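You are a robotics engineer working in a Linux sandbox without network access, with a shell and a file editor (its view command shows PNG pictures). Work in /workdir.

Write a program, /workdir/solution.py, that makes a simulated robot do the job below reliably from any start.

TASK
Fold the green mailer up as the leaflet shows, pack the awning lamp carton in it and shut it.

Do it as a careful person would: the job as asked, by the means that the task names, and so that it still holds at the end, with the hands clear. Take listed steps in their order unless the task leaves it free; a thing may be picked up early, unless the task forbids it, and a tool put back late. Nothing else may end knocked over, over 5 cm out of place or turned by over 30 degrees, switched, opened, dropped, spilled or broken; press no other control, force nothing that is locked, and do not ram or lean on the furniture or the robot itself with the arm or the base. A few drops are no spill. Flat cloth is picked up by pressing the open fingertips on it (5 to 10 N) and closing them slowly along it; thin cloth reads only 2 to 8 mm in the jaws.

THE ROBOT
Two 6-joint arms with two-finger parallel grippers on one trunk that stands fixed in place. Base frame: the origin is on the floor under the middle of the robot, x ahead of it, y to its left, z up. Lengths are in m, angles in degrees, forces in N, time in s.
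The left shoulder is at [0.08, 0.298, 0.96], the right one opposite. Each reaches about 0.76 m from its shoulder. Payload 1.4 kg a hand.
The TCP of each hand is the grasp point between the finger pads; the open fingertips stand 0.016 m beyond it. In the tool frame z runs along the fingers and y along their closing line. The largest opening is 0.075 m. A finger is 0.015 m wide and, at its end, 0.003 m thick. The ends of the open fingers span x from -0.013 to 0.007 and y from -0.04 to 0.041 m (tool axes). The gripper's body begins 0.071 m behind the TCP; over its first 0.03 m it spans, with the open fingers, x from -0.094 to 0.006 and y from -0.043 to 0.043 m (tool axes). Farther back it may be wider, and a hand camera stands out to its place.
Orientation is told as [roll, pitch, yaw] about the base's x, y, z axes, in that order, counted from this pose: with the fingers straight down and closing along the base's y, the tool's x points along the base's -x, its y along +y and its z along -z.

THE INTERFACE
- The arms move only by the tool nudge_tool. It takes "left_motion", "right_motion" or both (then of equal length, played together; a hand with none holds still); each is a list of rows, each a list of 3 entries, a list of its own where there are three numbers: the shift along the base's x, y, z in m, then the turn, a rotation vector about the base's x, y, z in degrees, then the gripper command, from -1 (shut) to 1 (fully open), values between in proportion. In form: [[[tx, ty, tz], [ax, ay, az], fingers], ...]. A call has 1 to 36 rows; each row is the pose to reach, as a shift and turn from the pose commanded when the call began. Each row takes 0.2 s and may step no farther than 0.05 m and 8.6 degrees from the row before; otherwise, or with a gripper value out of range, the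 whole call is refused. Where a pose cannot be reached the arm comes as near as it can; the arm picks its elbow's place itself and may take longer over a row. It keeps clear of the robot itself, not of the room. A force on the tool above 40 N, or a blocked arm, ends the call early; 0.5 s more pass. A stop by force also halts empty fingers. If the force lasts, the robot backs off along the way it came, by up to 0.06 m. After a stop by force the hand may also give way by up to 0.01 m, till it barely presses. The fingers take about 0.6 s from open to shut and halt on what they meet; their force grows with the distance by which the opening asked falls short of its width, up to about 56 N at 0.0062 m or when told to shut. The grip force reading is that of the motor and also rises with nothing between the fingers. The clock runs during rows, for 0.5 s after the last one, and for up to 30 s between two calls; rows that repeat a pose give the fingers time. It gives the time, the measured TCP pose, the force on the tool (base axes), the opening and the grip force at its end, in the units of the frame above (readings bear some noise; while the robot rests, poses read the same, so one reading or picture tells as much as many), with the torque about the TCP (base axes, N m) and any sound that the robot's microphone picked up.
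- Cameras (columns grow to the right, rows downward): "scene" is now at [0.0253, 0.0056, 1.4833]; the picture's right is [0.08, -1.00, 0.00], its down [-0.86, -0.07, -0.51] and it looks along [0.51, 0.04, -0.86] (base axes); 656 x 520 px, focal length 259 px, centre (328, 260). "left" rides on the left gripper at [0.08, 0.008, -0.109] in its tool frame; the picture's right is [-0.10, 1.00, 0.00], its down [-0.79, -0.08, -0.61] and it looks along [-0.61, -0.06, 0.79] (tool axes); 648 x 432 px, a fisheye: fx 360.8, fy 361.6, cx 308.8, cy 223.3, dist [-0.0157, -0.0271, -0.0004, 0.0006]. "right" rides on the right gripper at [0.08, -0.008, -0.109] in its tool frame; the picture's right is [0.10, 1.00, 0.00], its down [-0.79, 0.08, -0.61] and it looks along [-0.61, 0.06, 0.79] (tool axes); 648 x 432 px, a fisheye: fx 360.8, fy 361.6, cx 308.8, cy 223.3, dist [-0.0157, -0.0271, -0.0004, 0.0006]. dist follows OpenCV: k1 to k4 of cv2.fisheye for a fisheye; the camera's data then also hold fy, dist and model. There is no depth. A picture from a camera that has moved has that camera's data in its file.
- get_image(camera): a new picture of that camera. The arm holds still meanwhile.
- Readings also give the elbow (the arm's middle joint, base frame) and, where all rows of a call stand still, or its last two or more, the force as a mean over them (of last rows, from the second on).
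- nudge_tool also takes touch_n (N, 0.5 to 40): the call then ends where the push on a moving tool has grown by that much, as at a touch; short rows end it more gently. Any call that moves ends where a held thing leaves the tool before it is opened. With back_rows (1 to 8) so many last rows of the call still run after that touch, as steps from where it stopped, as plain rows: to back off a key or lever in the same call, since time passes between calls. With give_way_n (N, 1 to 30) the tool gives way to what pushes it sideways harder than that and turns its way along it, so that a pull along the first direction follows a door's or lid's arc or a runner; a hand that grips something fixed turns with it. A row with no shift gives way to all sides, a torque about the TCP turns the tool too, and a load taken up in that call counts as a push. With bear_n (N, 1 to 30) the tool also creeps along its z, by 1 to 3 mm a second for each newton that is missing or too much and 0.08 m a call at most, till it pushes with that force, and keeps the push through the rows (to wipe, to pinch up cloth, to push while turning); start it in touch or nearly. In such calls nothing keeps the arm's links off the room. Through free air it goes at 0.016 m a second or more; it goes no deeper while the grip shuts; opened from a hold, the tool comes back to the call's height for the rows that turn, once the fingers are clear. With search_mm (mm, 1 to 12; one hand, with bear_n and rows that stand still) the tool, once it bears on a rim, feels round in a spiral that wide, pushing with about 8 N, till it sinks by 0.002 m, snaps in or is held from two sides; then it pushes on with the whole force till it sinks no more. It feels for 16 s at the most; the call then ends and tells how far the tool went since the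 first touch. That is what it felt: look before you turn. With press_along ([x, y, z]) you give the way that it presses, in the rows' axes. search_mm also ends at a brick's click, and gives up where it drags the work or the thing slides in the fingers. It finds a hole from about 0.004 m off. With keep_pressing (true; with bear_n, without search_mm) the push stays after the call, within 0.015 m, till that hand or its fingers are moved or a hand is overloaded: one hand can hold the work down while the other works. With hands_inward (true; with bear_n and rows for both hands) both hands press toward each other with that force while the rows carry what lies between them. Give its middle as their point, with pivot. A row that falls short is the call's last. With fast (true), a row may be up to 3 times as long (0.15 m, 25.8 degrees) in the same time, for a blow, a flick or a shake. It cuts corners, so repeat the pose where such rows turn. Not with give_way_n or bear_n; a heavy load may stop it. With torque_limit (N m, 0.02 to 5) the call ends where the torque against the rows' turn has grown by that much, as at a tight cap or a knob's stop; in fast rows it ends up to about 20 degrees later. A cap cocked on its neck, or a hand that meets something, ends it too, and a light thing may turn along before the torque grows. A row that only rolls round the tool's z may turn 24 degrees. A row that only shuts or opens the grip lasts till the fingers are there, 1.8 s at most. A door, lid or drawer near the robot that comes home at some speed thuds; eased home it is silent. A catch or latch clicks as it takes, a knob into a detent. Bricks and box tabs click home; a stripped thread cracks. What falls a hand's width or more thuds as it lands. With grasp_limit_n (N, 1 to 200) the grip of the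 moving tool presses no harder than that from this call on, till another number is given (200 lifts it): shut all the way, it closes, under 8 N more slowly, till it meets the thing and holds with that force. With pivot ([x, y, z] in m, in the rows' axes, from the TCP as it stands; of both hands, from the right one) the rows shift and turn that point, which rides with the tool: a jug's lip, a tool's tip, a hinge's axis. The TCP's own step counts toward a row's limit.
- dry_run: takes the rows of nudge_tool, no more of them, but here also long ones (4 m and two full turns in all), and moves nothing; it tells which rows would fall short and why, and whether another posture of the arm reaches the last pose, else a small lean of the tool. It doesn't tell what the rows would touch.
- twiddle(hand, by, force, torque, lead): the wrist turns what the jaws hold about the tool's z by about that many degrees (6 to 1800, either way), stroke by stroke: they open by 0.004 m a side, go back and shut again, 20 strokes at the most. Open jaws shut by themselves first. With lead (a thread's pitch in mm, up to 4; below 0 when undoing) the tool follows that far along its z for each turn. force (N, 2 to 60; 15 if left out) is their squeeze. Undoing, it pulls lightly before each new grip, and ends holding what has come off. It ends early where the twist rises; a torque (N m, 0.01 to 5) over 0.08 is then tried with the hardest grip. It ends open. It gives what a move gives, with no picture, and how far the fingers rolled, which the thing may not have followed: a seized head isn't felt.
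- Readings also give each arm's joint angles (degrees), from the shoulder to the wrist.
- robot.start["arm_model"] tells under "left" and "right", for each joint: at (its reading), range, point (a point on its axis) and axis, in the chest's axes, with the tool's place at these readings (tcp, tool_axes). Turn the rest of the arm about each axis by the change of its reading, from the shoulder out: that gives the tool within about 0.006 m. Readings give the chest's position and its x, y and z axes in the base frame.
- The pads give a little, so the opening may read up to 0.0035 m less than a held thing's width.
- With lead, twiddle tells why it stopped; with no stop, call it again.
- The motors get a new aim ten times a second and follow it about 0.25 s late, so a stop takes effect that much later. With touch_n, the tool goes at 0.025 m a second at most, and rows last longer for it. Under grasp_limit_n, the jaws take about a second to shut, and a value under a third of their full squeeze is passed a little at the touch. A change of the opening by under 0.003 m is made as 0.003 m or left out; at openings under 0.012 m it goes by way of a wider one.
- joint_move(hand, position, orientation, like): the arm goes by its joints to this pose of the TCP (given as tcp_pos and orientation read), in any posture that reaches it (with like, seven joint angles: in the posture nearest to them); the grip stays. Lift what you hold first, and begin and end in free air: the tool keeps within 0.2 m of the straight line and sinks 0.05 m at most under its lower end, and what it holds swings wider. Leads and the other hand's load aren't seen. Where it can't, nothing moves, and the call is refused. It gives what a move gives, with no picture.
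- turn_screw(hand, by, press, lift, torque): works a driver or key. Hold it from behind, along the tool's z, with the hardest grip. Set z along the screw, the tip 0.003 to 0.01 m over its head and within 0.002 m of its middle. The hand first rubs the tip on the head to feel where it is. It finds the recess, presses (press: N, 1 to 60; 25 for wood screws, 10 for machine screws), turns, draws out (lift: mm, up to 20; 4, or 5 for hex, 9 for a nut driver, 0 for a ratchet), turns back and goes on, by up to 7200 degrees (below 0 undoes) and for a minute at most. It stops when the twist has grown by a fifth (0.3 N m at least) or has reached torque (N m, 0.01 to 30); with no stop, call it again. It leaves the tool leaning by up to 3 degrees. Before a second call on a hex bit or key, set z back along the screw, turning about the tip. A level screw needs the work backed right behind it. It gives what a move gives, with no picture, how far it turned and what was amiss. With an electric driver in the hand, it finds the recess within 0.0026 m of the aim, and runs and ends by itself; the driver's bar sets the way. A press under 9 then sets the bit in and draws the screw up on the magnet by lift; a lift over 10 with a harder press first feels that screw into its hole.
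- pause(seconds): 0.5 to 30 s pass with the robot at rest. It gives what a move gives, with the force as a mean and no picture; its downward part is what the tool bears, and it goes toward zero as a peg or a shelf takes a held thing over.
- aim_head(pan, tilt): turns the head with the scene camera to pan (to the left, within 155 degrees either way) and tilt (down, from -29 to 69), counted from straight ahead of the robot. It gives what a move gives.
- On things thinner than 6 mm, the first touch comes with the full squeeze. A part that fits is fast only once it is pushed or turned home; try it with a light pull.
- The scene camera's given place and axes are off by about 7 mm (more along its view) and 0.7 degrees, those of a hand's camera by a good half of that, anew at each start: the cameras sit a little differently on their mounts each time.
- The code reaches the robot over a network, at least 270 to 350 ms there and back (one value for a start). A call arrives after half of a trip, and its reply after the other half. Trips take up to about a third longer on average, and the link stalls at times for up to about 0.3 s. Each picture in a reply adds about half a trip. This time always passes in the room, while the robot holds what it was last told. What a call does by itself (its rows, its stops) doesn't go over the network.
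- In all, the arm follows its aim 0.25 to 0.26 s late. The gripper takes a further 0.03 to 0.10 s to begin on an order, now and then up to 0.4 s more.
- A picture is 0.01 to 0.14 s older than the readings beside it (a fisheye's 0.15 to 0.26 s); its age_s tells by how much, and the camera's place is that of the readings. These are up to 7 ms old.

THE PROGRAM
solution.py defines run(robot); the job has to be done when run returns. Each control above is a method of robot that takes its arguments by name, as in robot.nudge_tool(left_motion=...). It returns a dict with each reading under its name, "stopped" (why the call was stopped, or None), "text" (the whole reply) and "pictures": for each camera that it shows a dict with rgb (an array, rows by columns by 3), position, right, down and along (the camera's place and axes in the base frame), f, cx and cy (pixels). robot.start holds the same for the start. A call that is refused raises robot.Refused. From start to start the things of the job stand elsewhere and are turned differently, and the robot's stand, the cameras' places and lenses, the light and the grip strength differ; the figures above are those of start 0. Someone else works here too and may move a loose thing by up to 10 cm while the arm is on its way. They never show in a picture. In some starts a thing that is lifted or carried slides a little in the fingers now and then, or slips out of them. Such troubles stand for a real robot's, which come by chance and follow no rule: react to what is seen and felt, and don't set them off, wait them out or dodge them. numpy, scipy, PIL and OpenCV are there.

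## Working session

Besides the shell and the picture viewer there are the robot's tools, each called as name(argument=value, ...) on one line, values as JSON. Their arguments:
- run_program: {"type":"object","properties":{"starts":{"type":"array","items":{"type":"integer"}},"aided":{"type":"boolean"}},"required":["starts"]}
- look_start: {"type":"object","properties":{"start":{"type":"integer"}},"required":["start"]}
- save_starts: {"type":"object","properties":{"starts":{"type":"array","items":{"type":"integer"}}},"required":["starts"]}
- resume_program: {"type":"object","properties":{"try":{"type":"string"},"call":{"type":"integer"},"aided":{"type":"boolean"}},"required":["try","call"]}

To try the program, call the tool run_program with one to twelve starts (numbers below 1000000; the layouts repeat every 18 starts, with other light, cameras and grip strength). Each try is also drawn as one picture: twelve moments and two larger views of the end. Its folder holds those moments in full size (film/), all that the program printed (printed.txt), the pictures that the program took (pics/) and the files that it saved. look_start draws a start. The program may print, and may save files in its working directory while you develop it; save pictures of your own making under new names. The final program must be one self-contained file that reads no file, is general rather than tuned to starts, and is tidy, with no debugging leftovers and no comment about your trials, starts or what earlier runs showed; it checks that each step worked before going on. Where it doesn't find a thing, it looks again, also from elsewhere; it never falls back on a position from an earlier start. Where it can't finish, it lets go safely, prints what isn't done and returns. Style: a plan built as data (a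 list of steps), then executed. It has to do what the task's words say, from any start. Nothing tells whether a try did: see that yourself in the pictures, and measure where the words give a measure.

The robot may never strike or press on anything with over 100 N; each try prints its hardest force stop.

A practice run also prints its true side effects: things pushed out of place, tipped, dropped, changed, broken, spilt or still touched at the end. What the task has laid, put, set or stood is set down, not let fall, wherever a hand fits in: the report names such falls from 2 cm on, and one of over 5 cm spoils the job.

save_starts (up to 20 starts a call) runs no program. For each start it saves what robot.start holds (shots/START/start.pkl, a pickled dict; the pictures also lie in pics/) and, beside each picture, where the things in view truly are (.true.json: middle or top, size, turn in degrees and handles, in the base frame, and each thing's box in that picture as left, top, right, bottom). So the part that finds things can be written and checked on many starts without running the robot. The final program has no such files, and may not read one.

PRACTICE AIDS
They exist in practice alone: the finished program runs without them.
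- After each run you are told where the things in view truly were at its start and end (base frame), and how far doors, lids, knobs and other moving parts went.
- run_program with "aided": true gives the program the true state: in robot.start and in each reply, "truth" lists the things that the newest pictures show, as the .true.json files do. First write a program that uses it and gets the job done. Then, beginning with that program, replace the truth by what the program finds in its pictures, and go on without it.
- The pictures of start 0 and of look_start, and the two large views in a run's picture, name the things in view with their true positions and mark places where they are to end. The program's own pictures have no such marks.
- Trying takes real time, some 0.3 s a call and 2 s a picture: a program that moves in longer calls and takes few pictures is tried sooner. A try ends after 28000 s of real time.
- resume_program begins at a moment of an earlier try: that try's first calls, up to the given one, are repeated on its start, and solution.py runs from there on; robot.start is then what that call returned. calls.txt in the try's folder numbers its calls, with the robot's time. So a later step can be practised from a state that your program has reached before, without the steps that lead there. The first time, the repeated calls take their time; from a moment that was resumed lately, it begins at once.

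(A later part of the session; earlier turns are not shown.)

```bash
cd /workdir; cat exp/m6.py exp/job.py src/motion.py src/model.py src/body.py; cat tools/bx.sh tools/sum.sh tools/mm.sh tools/rs.sh tools/kk.py
```

```text
def leave(job,arm): let_go(job,arm); park(job,arm)
def plan(job):
    s=job.memo.setdefault('side','left' if job.box[1,3]>0 else 'right'); L=job.arms[s]; R=job.other(L); o=L.out; m=MIRROR[s]; t=R.side
    if 'variant' not in job.memo: job.memo['variant']=SIM.P.get('variant',0) if SIM else int(job.robot.start['pictures']['scene']['f']*10)%2
    W=(SIM and SIM.P.get('W')) or globals().get('WORK',(0.41,0.17,-90)); W=(W[0],-m*W[1],W[2] if m<0 else -180-W[2]); W1=(job.memo.setdefault('x1',min(W[0],max(0.295,job.box[0,3]))),*W[1:])
    across=[(b,l,b) for l in (25,35,45) for b in (90,70,50,30)]
    def flap(a): g=MIRROR[a.side]; return (sweep,a,a.side+' outer',(g*0.205,-0.005),(g*0.238,-0.005),slanted(leaning(a.out,45,-AWAY),range(8,41,4)),100,(a.side+' top',a.side+' inner'))
    def front_ear(a): g=MIRROR[a.side]; return (sweep,a,a.side+' front ear',(g*0.152,-0.086),(g*0.166,-0.086),[(leaning(0.6*a.out-AWAY,l+12,c),leaning(a.out,l,c)) for l in (15,25,35) for c in (a.out,a.out-0.5*AWAY,a.out-AWAY)],168)
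    def back_ear(a): g=MIRROR[a.side]; return (sweep,a,a.side+' back ear',(g*0.147,0.093),(g*0.1665,0.093),slanted(leaning(a.out,40,-AWAY),range(0,41,4)),170)
    def back_ear_up(a): g=MIRROR[a.side]; return (sweep,a,a.side+' back ear',(g*0.147,0.105),(g*0.1665,0.105),[leaning(-AWAY+k*a.out,l,-AWAY+c*a.out) for l in (25,35) for k in (0,0.5) for c in (0,1,5)],168)
    def holder(a,u=0.05,v=-0.015,f=14): return (hold,a,u*a.out+v*AWAY,across,f)
    return [(park,R),(pry,L,s+' inner'),(drag,L,s+' inner',place_at(*W1)),                                  #0..2
      (pry,L,s+' back ear'),(pry,L,t+' back ear'),(pry,L,t+' inner'),(stand_by,L),                          #3..6
      holder(R,0.03,0.05),back_ear(L),(stand_by,R),holder(L,0.02,0.05),back_ear(R),(stand_by,L),            #7..12
      holder(R,0.05,-0.03),(raise_back,L,False),(raise_back,L,False,30),(leave,R),                          #13..16
      (drag,L,s+' inner',place_at(*W)),                                        #17
      (raise_front,R),   #18
      front_ear(R),flap(R),(stand_by,L),(hold,R,-0.05*o-0.005*AWAY,across,14),front_ear(L),flap(L),(let_go,R),               #19..25
      (raise_back,L,True),(roll,R,True),                                                                     #26..27
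      (unpinch,L),(roll,L,False),(park,L),(unpinch,R),(park,R)]
def main(job):
    P=plan(job); a,b=(SIM and SIM.P.get('range')) or globals().get('RANGE',(0,99))
    if SIM and a>0: [(park(job,x),job.look(x)) for x in job.arms.values()]
    for k,(f,*args) in list(enumerate(P))[a:b]:
        print('==',k,f.__name__,args[0].side,args[1] if len(args)>1 and isinstance(args[1],str) else ''); f(job,*args)
import pickle
np.set_printoptions(precision=4, suppress=True, linewidth=170)
_out=open('log.txt','w')
def print(*a): _out.write(' '.join(map(str,a))+'\n'); _out.flush()
SIM=globals().get('SIM')
GRID=[vec(0,0,0,a,b,c)*np.pi/180 for a in sorted(np.arange(-7.5,7.6,1.5),key=abs) for b in sorted(np.arange(-7.5,7.6,1.5),key=abs) for c in (0,-4,4)]
SHORT={'front wall':'front','back wall':'back','lid':'lid','tuck flap':'flap'}
for _s in SIDES:
    SHORT.update({_s+' front ear':_s+' front ear',_s+' back ear':_s+' back ear',_s+' outer wall':_s+' outer',_s+' wall top':_s+' top',_s+' inner wall':_s+' inner',_s+' lid wing':_s+' wing'})
ABBR={n:''.join(w[0] for w in n.split()).upper() if ' ' in n else n for n in PANELS}
class Failed(Exception): pass
class Job(Rig):
    def __init__(self,robot):
        super().__init__(robot); self.angles={n:0.0 for n in PANELS if n!='floor'}; self.when={}; self.calls=0; self.log=[]; self.states={}; self.seen=set(); self.t0=time.time(); self.memo={}; self.shown={}
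        self.truth(robot.start); self.box=self.true_box; self.angle=dict(self.angles)
        if not (SIM and SIM.P.get('blind')) and 'STATE' not in globals():
            for s,a in self.arms.items(): a.mount=fit_mount(View(robot.start['pictures'][s]),s,0.075)[0]
        if 'STATE' in globals():
            st=pickle.loads(STATE)
            for s,a in self.arms.items(): a.__dict__.update(st.pop(s)); a.holding=a.holding and Way(**a.holding)
            self.__dict__.update(st)
    def truth(self,r):
        for t in r.get('truth') or []:
            n=t['name'][13:]
            if t['name']=='green mailer': self.true_box=pose(rz(np.radians(t['yaw'])),[t['centre'][0],t['centre'][1],0.74]); self.tilt=(t['tilt'],round(t['centre'][2]*1e3-741.5))
            elif n in SHORT: self.angles[SHORT[n]]=t['now']; self.when[SHORT[n]]=self.calls
            elif 'carton' in t['name']: self.carton=t
    def state(self): return pickle.dumps({**{s:{**vars(a),'holding':a.holding and vars(a.holding)} for s,a in self.arms.items()},**{k:getattr(self,k) for k in ('calls','seen','box','angle','angles','true_box','memo')}})
    def note(self,r):
        (super().note(r) if 'left_opening' in r else None); self.truth(r); self.calls+=1; self.states[self.calls]=self.state()
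        extra=[l for l in r['text'].split('\n') if l.strip() and not l.startswith(('left_','right_','chest','head','time_s','stops so far','left joints','right joints'))]
        if extra and not r.get('pictures'): print('   TEXT',self.calls,' '.join(extra)[:230])
        self.log.append(dict(call=self.calls,want={s:a.want for s,a in self.arms.items()},offset={s:a.offset for s,a in self.arms.items()},r=r,box=self.true_box,angles=dict(self.angles)))
    def go(self,arm,*ways,step=FAST,degrees=0,must=True,**kw):
        ways=[w.but(pace=min(w.pace,step)) for w in ways]
        for w in ways:
            q,room=solve(arm.side,self.box@w.T)
            if room<0 and not SIM: print('   NO ROOM',arm.side,np.degrees(q).round()); break
        o=self.other(arm)
        if o.holding and not o.push.any(): h=o.holding; self.move({o:[h.but(push=t*h.push,twist=t*h.twist) for t in (0.3,0.6,0.85,1)]})
        ok=self.move({arm:[w.carried(self.box) for w in ways]},**kw); self.expect(ok or not must,'stopped'); return ok
    def expect(self,ok,what):
        if not ok: raise Failed(what)
    def now(self,arm): return arm.wanted().carried(inverse(self.box))
    def tips(self,arm):
        T=inverse(self.true_box)@(SIM.body(arm.side+'T') if SIM else arm.measured())
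        return apply(T,vec(0,0,TIP))
    def show(self,tag,**kw):
        if not SIM and globals().get('PICS') and tag not in ('tilted','pinched','caught','landed','narrowed','stage'):
            for c in PICS: self.note(self.robot.get_image(camera=c))
        B=self.true_box
        print(f"[{self.calls}] {tag} {self.reply['time_s']:.0f}s @{B[0,3]*1e3:.0f},{B[1,3]*1e3:.0f},{np.degrees(np.arctan2(B[1,0],B[0,0])):.0f}"+(f' tilt{self.tilt}' if self.tilt[0] or abs(self.tilt[1])>1 else ''),
              ' '.join(f"{s[0]}{(self.tips(a)*1e3).round().astype(int).tolist()}w{a.opening*1e3:.0f}".replace(' ','') for s,a in self.arms.items() if self.tips(a)[2]<0.2),
              ' '.join(f'{ABBR[k]}={v:.0f}' for k,v in self.angles.items() if abs(v-self.shown.get(k,0))>2.5))
        if SIM and SIM.P.get('contacts'): print('      ',' '.join(f'{a}|{b}:{f:.1f}' for (a,b),f in sorted(SIM.contacts().items(),key=lambda x:-x[1])[:12] if f>0.4 and 'carton' not in a).replace('left','L').replace('right','R'))
        self.shown={k:v if abs(v-self.shown.get(k,0))>2.5 else self.shown.get(k,0) for k,v in self.angles.items()}
        if SIM and SIM.P.get('film'): SIM.film.append((tag,SIM.shot(**{**SIM.P.get('view',{}),**kw})))
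    def look(self,arm):
        s=arm.side
        if SIM and SIM.P.get('blind'):
            self.note(self.robot.pause(seconds=0.2)); self.box=self.true_box; self.angle=dict(self.angles); e=SIM.P.get('err',0)
            arm.offset=solve(s,pose(p=SIM.rng.normal(0,e,3))@SIM.body(s+'T'))[0]-arm.joints; return
        r=self.robot.get_image(camera=s); self.note(r); V=View(r['pictures'][s]); self.box=self.true_box; self.angle=dict(self.angles)
        first=s not in self.seen; self.seen.add(s); q=arm.joints; M=arm.mount; dq0=arm.offset; C0=inverse(arm.measured()@M)@self.box; x0=np.zeros(6)
        if first:
            k=best_overlap(V,[nudged(x)@C0 for x in GRID],fold(self.angle))
            F=Fit([(V,lambda x:nudged(x)@C0)],lambda x:self.angle,[0.015]*3+[0.07]*3,GRID[k],reaches=(24,16,10,6))
            x0=solve(s,self.box@inverse(nudged(F.x)@C0)@inverse(M))[0]-q-dq0
        F=Fit([(V,lambda x:inverse(forward(s,q+dq0+x)@M)@self.box)],lambda x:self.angle,np.radians([1,1,1,2,2,2])*(3 if first else 0.6),x0,reaches=(20,12,6,3))
        before=arm.measured()
        if F.count>30: arm.offset=dq0+F.x
        print('   look',s,F.count,round(F.rms,2),np.degrees(arm.offset).round(1),'moved',(self.box[:3,:3].T@(arm.measured()-before)[:3,3]*1000).round(1))
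        self.states[self.calls]=self.state()
    def refresh(self): self.box=self.true_box; self.angle=dict(self.angles)
def run(robot):
    job=Job(robot)
    try: main(job)
    except Failed as e: job.show('FAILED '+str(e))
    except Exception:
        import traceback; print(traceback.format_exc())
    if not SIM: pickle.dump(dict(log=job.log,states=job.states),open('log.pkl','wb')); print('real',round(time.time()-job.t0))
    return job


UP, RIGHT, AWAY = vec(0, 0, 1), vec(1, 0, 0), vec(0, 1, 0)
OPEN, TIP = 0.075, 0.0155
FAST, STEADY, GENTLE = 0.047, 0.015, 0.004
JOINT_FRICTION = np.radians([0.4, 0.88, 0.95, 1.05, 0.95, 1.0])
JOINT_STIFFNESS = vec(75, 75, 75, 13, 13, 10)


class Way:
    """A point on a hand's way: the tool's pose, the opening, the force and moment with which the fingertips push,
    and the longest row by which it is approached."""

    def __init__(self, T, opening, push=(0, 0, 0), twist=(0, 0, 0), pace=FAST):
        self.T, self.opening, self.push, self.twist, self.pace = T, opening, vec(*push), vec(*twist), pace

    def carried(self, M):
        return self.but(T=M @ self.T, push=M[:3, :3] @ self.push, twist=M[:3, :3] @ self.twist)

    def but(self, shift=(0, 0, 0), **changes):
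        return Way(**{**vars(self), "T": pose(p=shift) @ self.T, **changes})

    def toward(self, other, t):
        return Way(blend(self.T, other.T, t), other.opening if other.opening == 0 else
                   (1 - t) * self.opening + t * other.opening,
                   (1 - t) * self.push + t * other.push, (1 - t) * self.twist + t * other.twist)


def way(tip, R, opening, finger=None, **more):
    """The fingertips' middle at `tip`, or the inner edge of the end of the finger that lies toward `finger`."""
    across = 0 if finger is None else np.sign(R[:, 1] @ finger) * opening / 2
    return Way(pose(R, tip - R @ vec(0, across, TIP)), opening, **more)


def leaning(toward, degrees, camera):
    """Tool axes with the wrist leaning from the vertical toward a level direction."""
    a = np.radians(degrees)
    return aim(-np.sin(a) * unit(toward) - np.cos(a) * UP, camera)


def about(point, axis, degrees):
    R = turn(unit(axis) * np.radians(degrees))
    return pose(R, point - R @ point)


class Arm:
    """One arm: what it was told, what it reads, and how its true joint angles differ from those."""

    def __init__(self, side, reply):
        self.side, self.out = side, MIRROR[side] * RIGHT
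        self.offset, self.holding = np.zeros(6), None
        self.note(reply)
        self.asked = self.opening
        self.restart(reply)

    def note(self, reply):
        self.joints = solve(self.side, read_pose(reply, self.side))[0]
        self.opening, self.squeeze = reply[self.side + "_opening"], reply[self.side + "_gripper_force"]

    def restart(self, reply):
        self.command, self.want, self.aim = read_pose(reply, self.side), self.joints, self.joints
        self.lead, self.push, self.twist = np.zeros(6), np.zeros(3), np.zeros(3)

    def catch_up(self):
        """Infers what the arm is commanded to, after the robot has cut a motion short."""
        self.want, self.push, self.twist = self.joints, np.zeros(3), np.zeros(3)
        self.aim = self.joints + JOINT_FRICTION * self.lead
        self.command = forward(self.side, self.aim)

    def measured(self):
        return forward(self.side, self.joints + self.offset)

    def wanted(self):
        return Way(forward(self.side, self.want + self.offset), self.asked, self.push, self.twist)

    def command_for(self, goal):
        """The pose to command so that the soft joints, against their friction, bring the tool to the goal."""
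        q = np.clip(solve(self.side, goal.T)[0] - self.offset, JOINT_LOW, JOINT_HIGH)
        self.lead = np.clip(self.lead + (q - self.want) / np.radians(0.25), -1, 1)
        self.want, self.asked, self.push, self.twist = q, goal.opening, goal.push, goal.twist
        self.aim = np.clip(q + JOINT_FRICTION * self.lead + self.strain(q, goal), JOINT_LOW, JOINT_HIGH)
        return forward(self.side, self.aim)

    def strain(self, q, goal):
        """How far the joints yield under the push of a way."""
        wrench = np.r_[goal.push, goal.twist + np.cross(TIP * goal.T[:3, 2], goal.push)]
        return jacobian(self.side, q).T @ wrench / JOINT_STIFFNESS if wrench.any() else 0.0


class Rig:
    """The robot's two arms."""

    def __init__(self, robot):
        self.robot, self.reply = robot, robot.start
        self.arms = {side: Arm(side, robot.start) for side in SIDES}

    def note(self, reply):
        self.reply = reply
        for arm in self.arms.values():
            arm.note(reply)
            if reply["stopped"]:
                arm.restart(reply)

    def other(self, arm):
        return self.arms["left" if arm.side == "right" else "right"]

    def move(self, ways, grip=None):
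        """Takes each arm through its list of ways, given in the base frame; tells whether it got through unstopped."""
        count = max(map(len, ways.values()))
        ways = {arm: [arm.wanted()] + path + path[-1:] * (count - len(path)) for arm, path in ways.items()}
        rows = {arm: [] for arm in ways}
        last = {arm: arm.command for arm in ways}

        def parts(pairs, length, angle):
            return max(int(max(d / length, np.degrees(a) / angle)) + 1 for d, a in (gap(A, B) for A, B in pairs))

        for k in range(count):
            n = parts([(path[k].T, path[k + 1].T) for path in ways.values()], min(p[k + 1].pace for p in ways.values()), 8)
            for i in range(n):
                goals = {arm: arm.command_for(path[k].toward(path[k + 1], (i + 1) / n)) for arm, path in ways.items()}
                m = parts([(last[arm], goals[arm]) for arm in ways], 0.049, 8.4)
                for arm in ways:
                    rows[arm] += [(blend(last[arm], goals[arm], (j + 1) / m), arm.asked) for j in range(m)]
                last = goals
        for k in range(0, max(map(len, rows.values())), 36):
            motions = {"grasp_limit_n": grip} if grip else {}
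            for arm in ways:
                C, arm.command = arm.command, rows[arm][k:k + 36][-1][0]
                motions[arm.side + "_motion"] = [
                    [(T[:3, 3] - C[:3, 3]).tolist(), np.degrees(rotvec(T[:3, :3] @ C[:3, :3].T)).tolist(),
                     float(np.clip(2 * opening / OPEN - 1, -1, 1))] for T, opening in rows[arm][k:k + 36]]
            self.note(self.robot.nudge_tool(**motions))
            if self.reply["stopped"]:
                return False
            if "out of reach" in self.reply["text"]:
                for arm in ways:
                    arm.catch_up()
                return False
        return True


# The mailer's frame: origin on the table under the middle of its floor, u to the right, v toward the lid, z up.
CARD = 0.003
HALF_U, HALF_V, WALL = 0.1083, 0.0665, 0.063
EAR_U, WING_U, TOP_U, INNER_U, END_U = 0.105, 0.0965, 0.1713, 0.1782, 0.2392
LID_V, FLAP_V, END_V = 0.1294, 0.2591, 0.3153


def both_halves(points):
    return points + [(-u, v) for u, v in points[::-1]]


def make_panels():
    """name: (parent, point on the crease, direction of the crease, outline in the flat blank)"""
    panels = {
        "floor": (None, (0, 0), (1, 0), both_halves([(HALF_U, -HALF_V), (HALF_U, HALF_V)])),
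        "front": ("floor", (0, -HALF_V), (-1, 0), both_halves(
            [(0.003, -0.119), (0.008, -0.1225), (0.0108, -LID_V), (EAR_U, -LID_V), (EAR_U, -HALF_V)])),
        "back": ("floor", (0, HALF_V), (1, 0), both_halves([(EAR_U, HALF_V), (EAR_U, LID_V)])),
        "lid": ("back", (0, LID_V), (1, 0), both_halves([(WING_U, LID_V), (WING_U, FLAP_V)])),
        "flap": ("lid", (0, FLAP_V), (1, 0), both_halves(
            [(0.0925, FLAP_V), (0.0918, 0.299), (0.0888, 0.3065), (0.083, 0.3122), (0.075, END_V)])),
    }
    ear = [(EAR_U, 0.0695), (0.162, 0.0695), (0.1674, 0.0745), (0.1674, 0.1118), (0.145, 0.1243), (EAR_U, 0.1272)]
    wing = [(WING_U, 0.133), (0.106, 0.1343), (0.1175, 0.1408), (0.131, 0.155), (0.141, 0.170), (0.1507, 0.188),
            (0.1507, 0.233), (WING_U, 0.2527)]
    for side, s in MIRROR.items():
        def add(name, parent, crease, outline):
            panels[f"{side} {name}"] = (parent, (s * crease, 0), (0, -s), [(s * u, v) for u, v in outline])
        add("front ear", "front", EAR_U, [(u, -v) for u, v in ear])
        add("back ear", "back", EAR_U, ear)
        add("outer", "floor", HALF_U, [(HALF_U, -HALF_V), (TOP_U, -HALF_V), (TOP_U, HALF_V), (HALF_U, HALF_V)])
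        add("top", f"{side} outer", TOP_U, [(TOP_U, -0.0635), (INNER_U, -0.0635), (INNER_U, 0.0635), (TOP_U, 0.0635)])
        add("inner", f"{side} top", INNER_U, [(INNER_U, -0.0632), (END_U, -0.0602), (END_U, 0.0602), (INNER_U, 0.0632)])
        add("wing", "lid", WING_U, wing)
    return panels


PANELS = make_panels()


def fold(angles):
    """Where each panel of the flat blank gets to, for crease angles in degrees."""
    placed = {"floor": np.eye(4)}
    for name, (parent, point, axis, _) in PANELS.items():
        if parent:
            R, pivot = turn(vec(*axis, 0) * np.radians(angles.get(name, 0.0))), vec(*point, CARD / 2)
            placed[name] = placed[parent] @ pose(R, pivot - R @ pivot)
    return placed


def trace_outline(outline, step=0.005):
    """Points along an outline with the outward direction at each, and the closed outline in short pieces."""
    corners = np.array(outline, float)
    following = np.roll(corners, -1, 0)
    sense = np.sign(np.sum(corners[:, 0] * following[:, 1] - corners[:, 1] * following[:, 0]))
    points, outward, ring = [], [], []
    for a, b in zip(corners, following):
        n, d = max(1, round(np.linalg.norm(b - a) / step)), unit(b - a)
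        points += [a + (b - a) * (i + 0.5) / n for i in range(n)]
        outward += [sense * vec(d[1], -d[0])] * n
        ring += [a + (b - a) * i / n for i in range(0, n, 3)]
    return [np.column_stack([x, np.full(len(x), z)]) for x, z in ((points, CARD / 2), (outward, 0), (ring, CARD / 2))]


OUTLINES = {name: trace_outline(panel[3]) for name, panel in PANELS.items()}


# An arm as balls: (frame, centre, radius). Frames: finger (y from the pad's face), tool, wrist link, forearm.
BALLS = [("finger", (0, 0.001, 0.012), 0.007), ("finger", (-0.002, 0.003, -0.009), 0.011),
         ("finger", (-0.034, 0.012, -0.036), 0.012), ("finger", (-0.087, 0.017, -0.062), 0.012),
         ("finger", (0, 0.016, -0.053), 0.012), ("finger", (-0.06, 0.014, -0.05), 0.012),
         ("finger", (-0.016, 0.007, -0.02), 0.01), ("tool", (-0.003, 0.036, -0.075), 0.012),
         ("tool", (-0.003, -0.036, -0.075), 0.012), ("tool", (-0.085, 0.036, -0.08), 0.012),
         ("tool", (-0.085, -0.036, -0.08), 0.012), ("tool", (-0.044, 0, -0.112), 0.033),
         ("tool", (-0.044, 0, -0.168), 0.036), ("tool", (-0.09, 0, -0.102), 0.016), ("tool", (0.012, 0, -0.116), 0.013),
         ("tool", (0.05, 0, -0.116), 0.013), ("tool", (0.089, 0, -0.12), 0.021), ("wrist", (0.074, 0, 0), 0.036),
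         ("wrist", (0.071, 0, 0.025), 0.034), ("wrist", (0.005, 0, 0.072), 0.053), ("forearm", (-0.06, 0, -0.023), 0.035),
         ("forearm", (-0.13, 0, -0.035), 0.038), ("forearm", (-0.2, 0, -0.05), 0.04)]
PLATFORM = vec(-0.3, -0.436, 0.784), vec(0.158, 0.436, 0.865)
BALL_FRAME = np.array([{"wrist": 1, "forearm": 2}.get(f, 0) for f, _, _ in BALLS] + [0] * 7)
BALL_CENTRE = np.array([c for _, c, _ in BALLS] + [vec(*c) * (1, -1, 1) for _, c, _ in BALLS[:7]])
BALL_RADIUS = np.array([r for _, _, r in BALLS + BALLS[:7]])
BALL_SPREAD = np.outer([0.5] * 7 + [0] * (len(BALLS) - 7) + [-0.5] * 7, vec(0, 1, 0))
WORKING = np.where(BALL_SPREAD[:, 1] == 0, 0, np.where(BALL_CENTRE[:, 2] < -0.03, 0.006, 1))


def balls(side, q, opening):
    T, points, _ = chain(side, q)
    frames = np.array([T, pose(rz(q[0]) @ ry(q[1:4].sum()), points[4]), pose(rz(q[0]) @ ry(q[1:3].sum()), points[3])])
    F = frames[BALL_FRAME]
    return np.einsum("nij,nj->ni", F[:, :3, :3], BALL_CENTRE + opening * BALL_SPREAD) + F[:, :3, 3]


def body_clearance(side, centres):
    """Room between an arm's balls and the robot's platform and that arm's own foot."""
    outside = np.maximum(PLATFORM[0] - centres, centres - PLATFORM[1])
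    platform = np.linalg.norm(np.maximum(outside, 0), axis=1) + np.minimum(outside.max(1), 0)
    foot = np.linalg.norm(centres[:, :2] - arm_base(side)[:2], axis=1) - 0.08 + 9 * (centres[:, 2] > 1.03)
    return (np.minimum(platform, foot) - BALL_RADIUS).min()


def arm_clearance(a, b):
    return (np.linalg.norm(a[:, None] - b, axis=2) - BALL_RADIUS[:, None] - BALL_RADIUS).min()
#!/bin/bash
# usage: bx.sh out.py files...
o=$1; shift; cd /workdir; cat src/kin.py src/cam.py src/model.py src/body.py src/fit.py src/mount.py src/motion.py exp/job.py "$@" > $o
#!/bin/bash
# usage: sum.sh prog "opts" starts... : one line per start
p=$1; o=$2; shift; shift; rm -f /tmp/o[0-9]*.txt; echo "$@" | tr ' ' '\n' | xargs -P2 -I{} sh -c "python3 /workdir/sim/run.py $p {} $o > /tmp/o{}.txt 2>&1"
for s in "$@"; do f=/tmp/o$s.txt; if grep -q "FAILED\|Traceback" $f; then echo "$s FAIL $(grep '^==' $f | tail -1) | $(grep 'TEXT' $f | grep -v click | tail -1 | cut -c12-100) | $(grep 'FAILED\|Error' $f | tail -1 | cut -c1-110)"; else echo "$s ok clicks=$(grep -c click $f) $(grep '^END' $f | cut -c1-170) $(grep '^sim' $f | cut -c1-9)"; fi; done
#!/bin/bash
# usage: mm.sh prog "opts" pattern starts... : matching log lines of each start
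p=$1; o=$2; g=$3; shift; shift; shift; /workdir/tools/sum.sh $p "film=0 $o" "$@" > /tmp/sum.txt
for s in "$@"; do echo "-- $s $(grep '^sim' /tmp/o$s.txt)"; grep "$g" /tmp/o$s.txt | cut -c1-${W:-140}; done
#!/bin/bash
# usage: rs.sh try call "extra python" files... : build solution.py for resume_program
t=$1; c=$2; x=$3; shift; shift; shift; cd /workdir; tools/bx.sh solution.py "$@"
python3 - <<P
import pickle
st=pickle.load(open('runs/$t/log.pkl','rb'))['states'][$c]
open('solution.py','a').write('\nSTATE='+repr(st)+"\nPICS=('scene',)\n$x\n")
P
"""kinematic scratch: exec this for a fake job"""
import types,pickle,os
os.chdir('/tmp')
for f in ['src/kin','src/cam','src/model','src/body','src/motion','exp/steps']: exec(open(f'/workdir/{f}.py').read())
np.set_printoptions(precision=3,suppress=True,linewidth=170)
start=pickle.load(open('/workdir/shots/7/start.pkl','rb'))
job=Rig(types.SimpleNamespace(start=start)); L,R=job.arms['left'],job.arms['right']; job.angle={n:0. for n in PANELS if n!='floor'}
for a in (L,R): a.aim=solve(a.side,way(vec(0.2,-0.6*MIRROR[a.side],1.0),leaning(vec(-1,0,0),0,vec(-1,0,0)),0).T)[0]
def parts(arm,w,placed=None):
    q,turning=solve(arm.side,job.box@w.T); c=balls(arm.side,q,w.opening); r=BALL_RADIUS-WORKING; o=job.other(arm)
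    return np.degrees(q).round(),np.array([0.15*turning,body_clearance(arm.side,c),(c[:,2]-r-0.74).min(),arm_clearance(c,balls(o.side,o.aim,o.opening)),(card_clearance(placed,apply(inverse(job.box),c))-r).min() if placed else 9])
```

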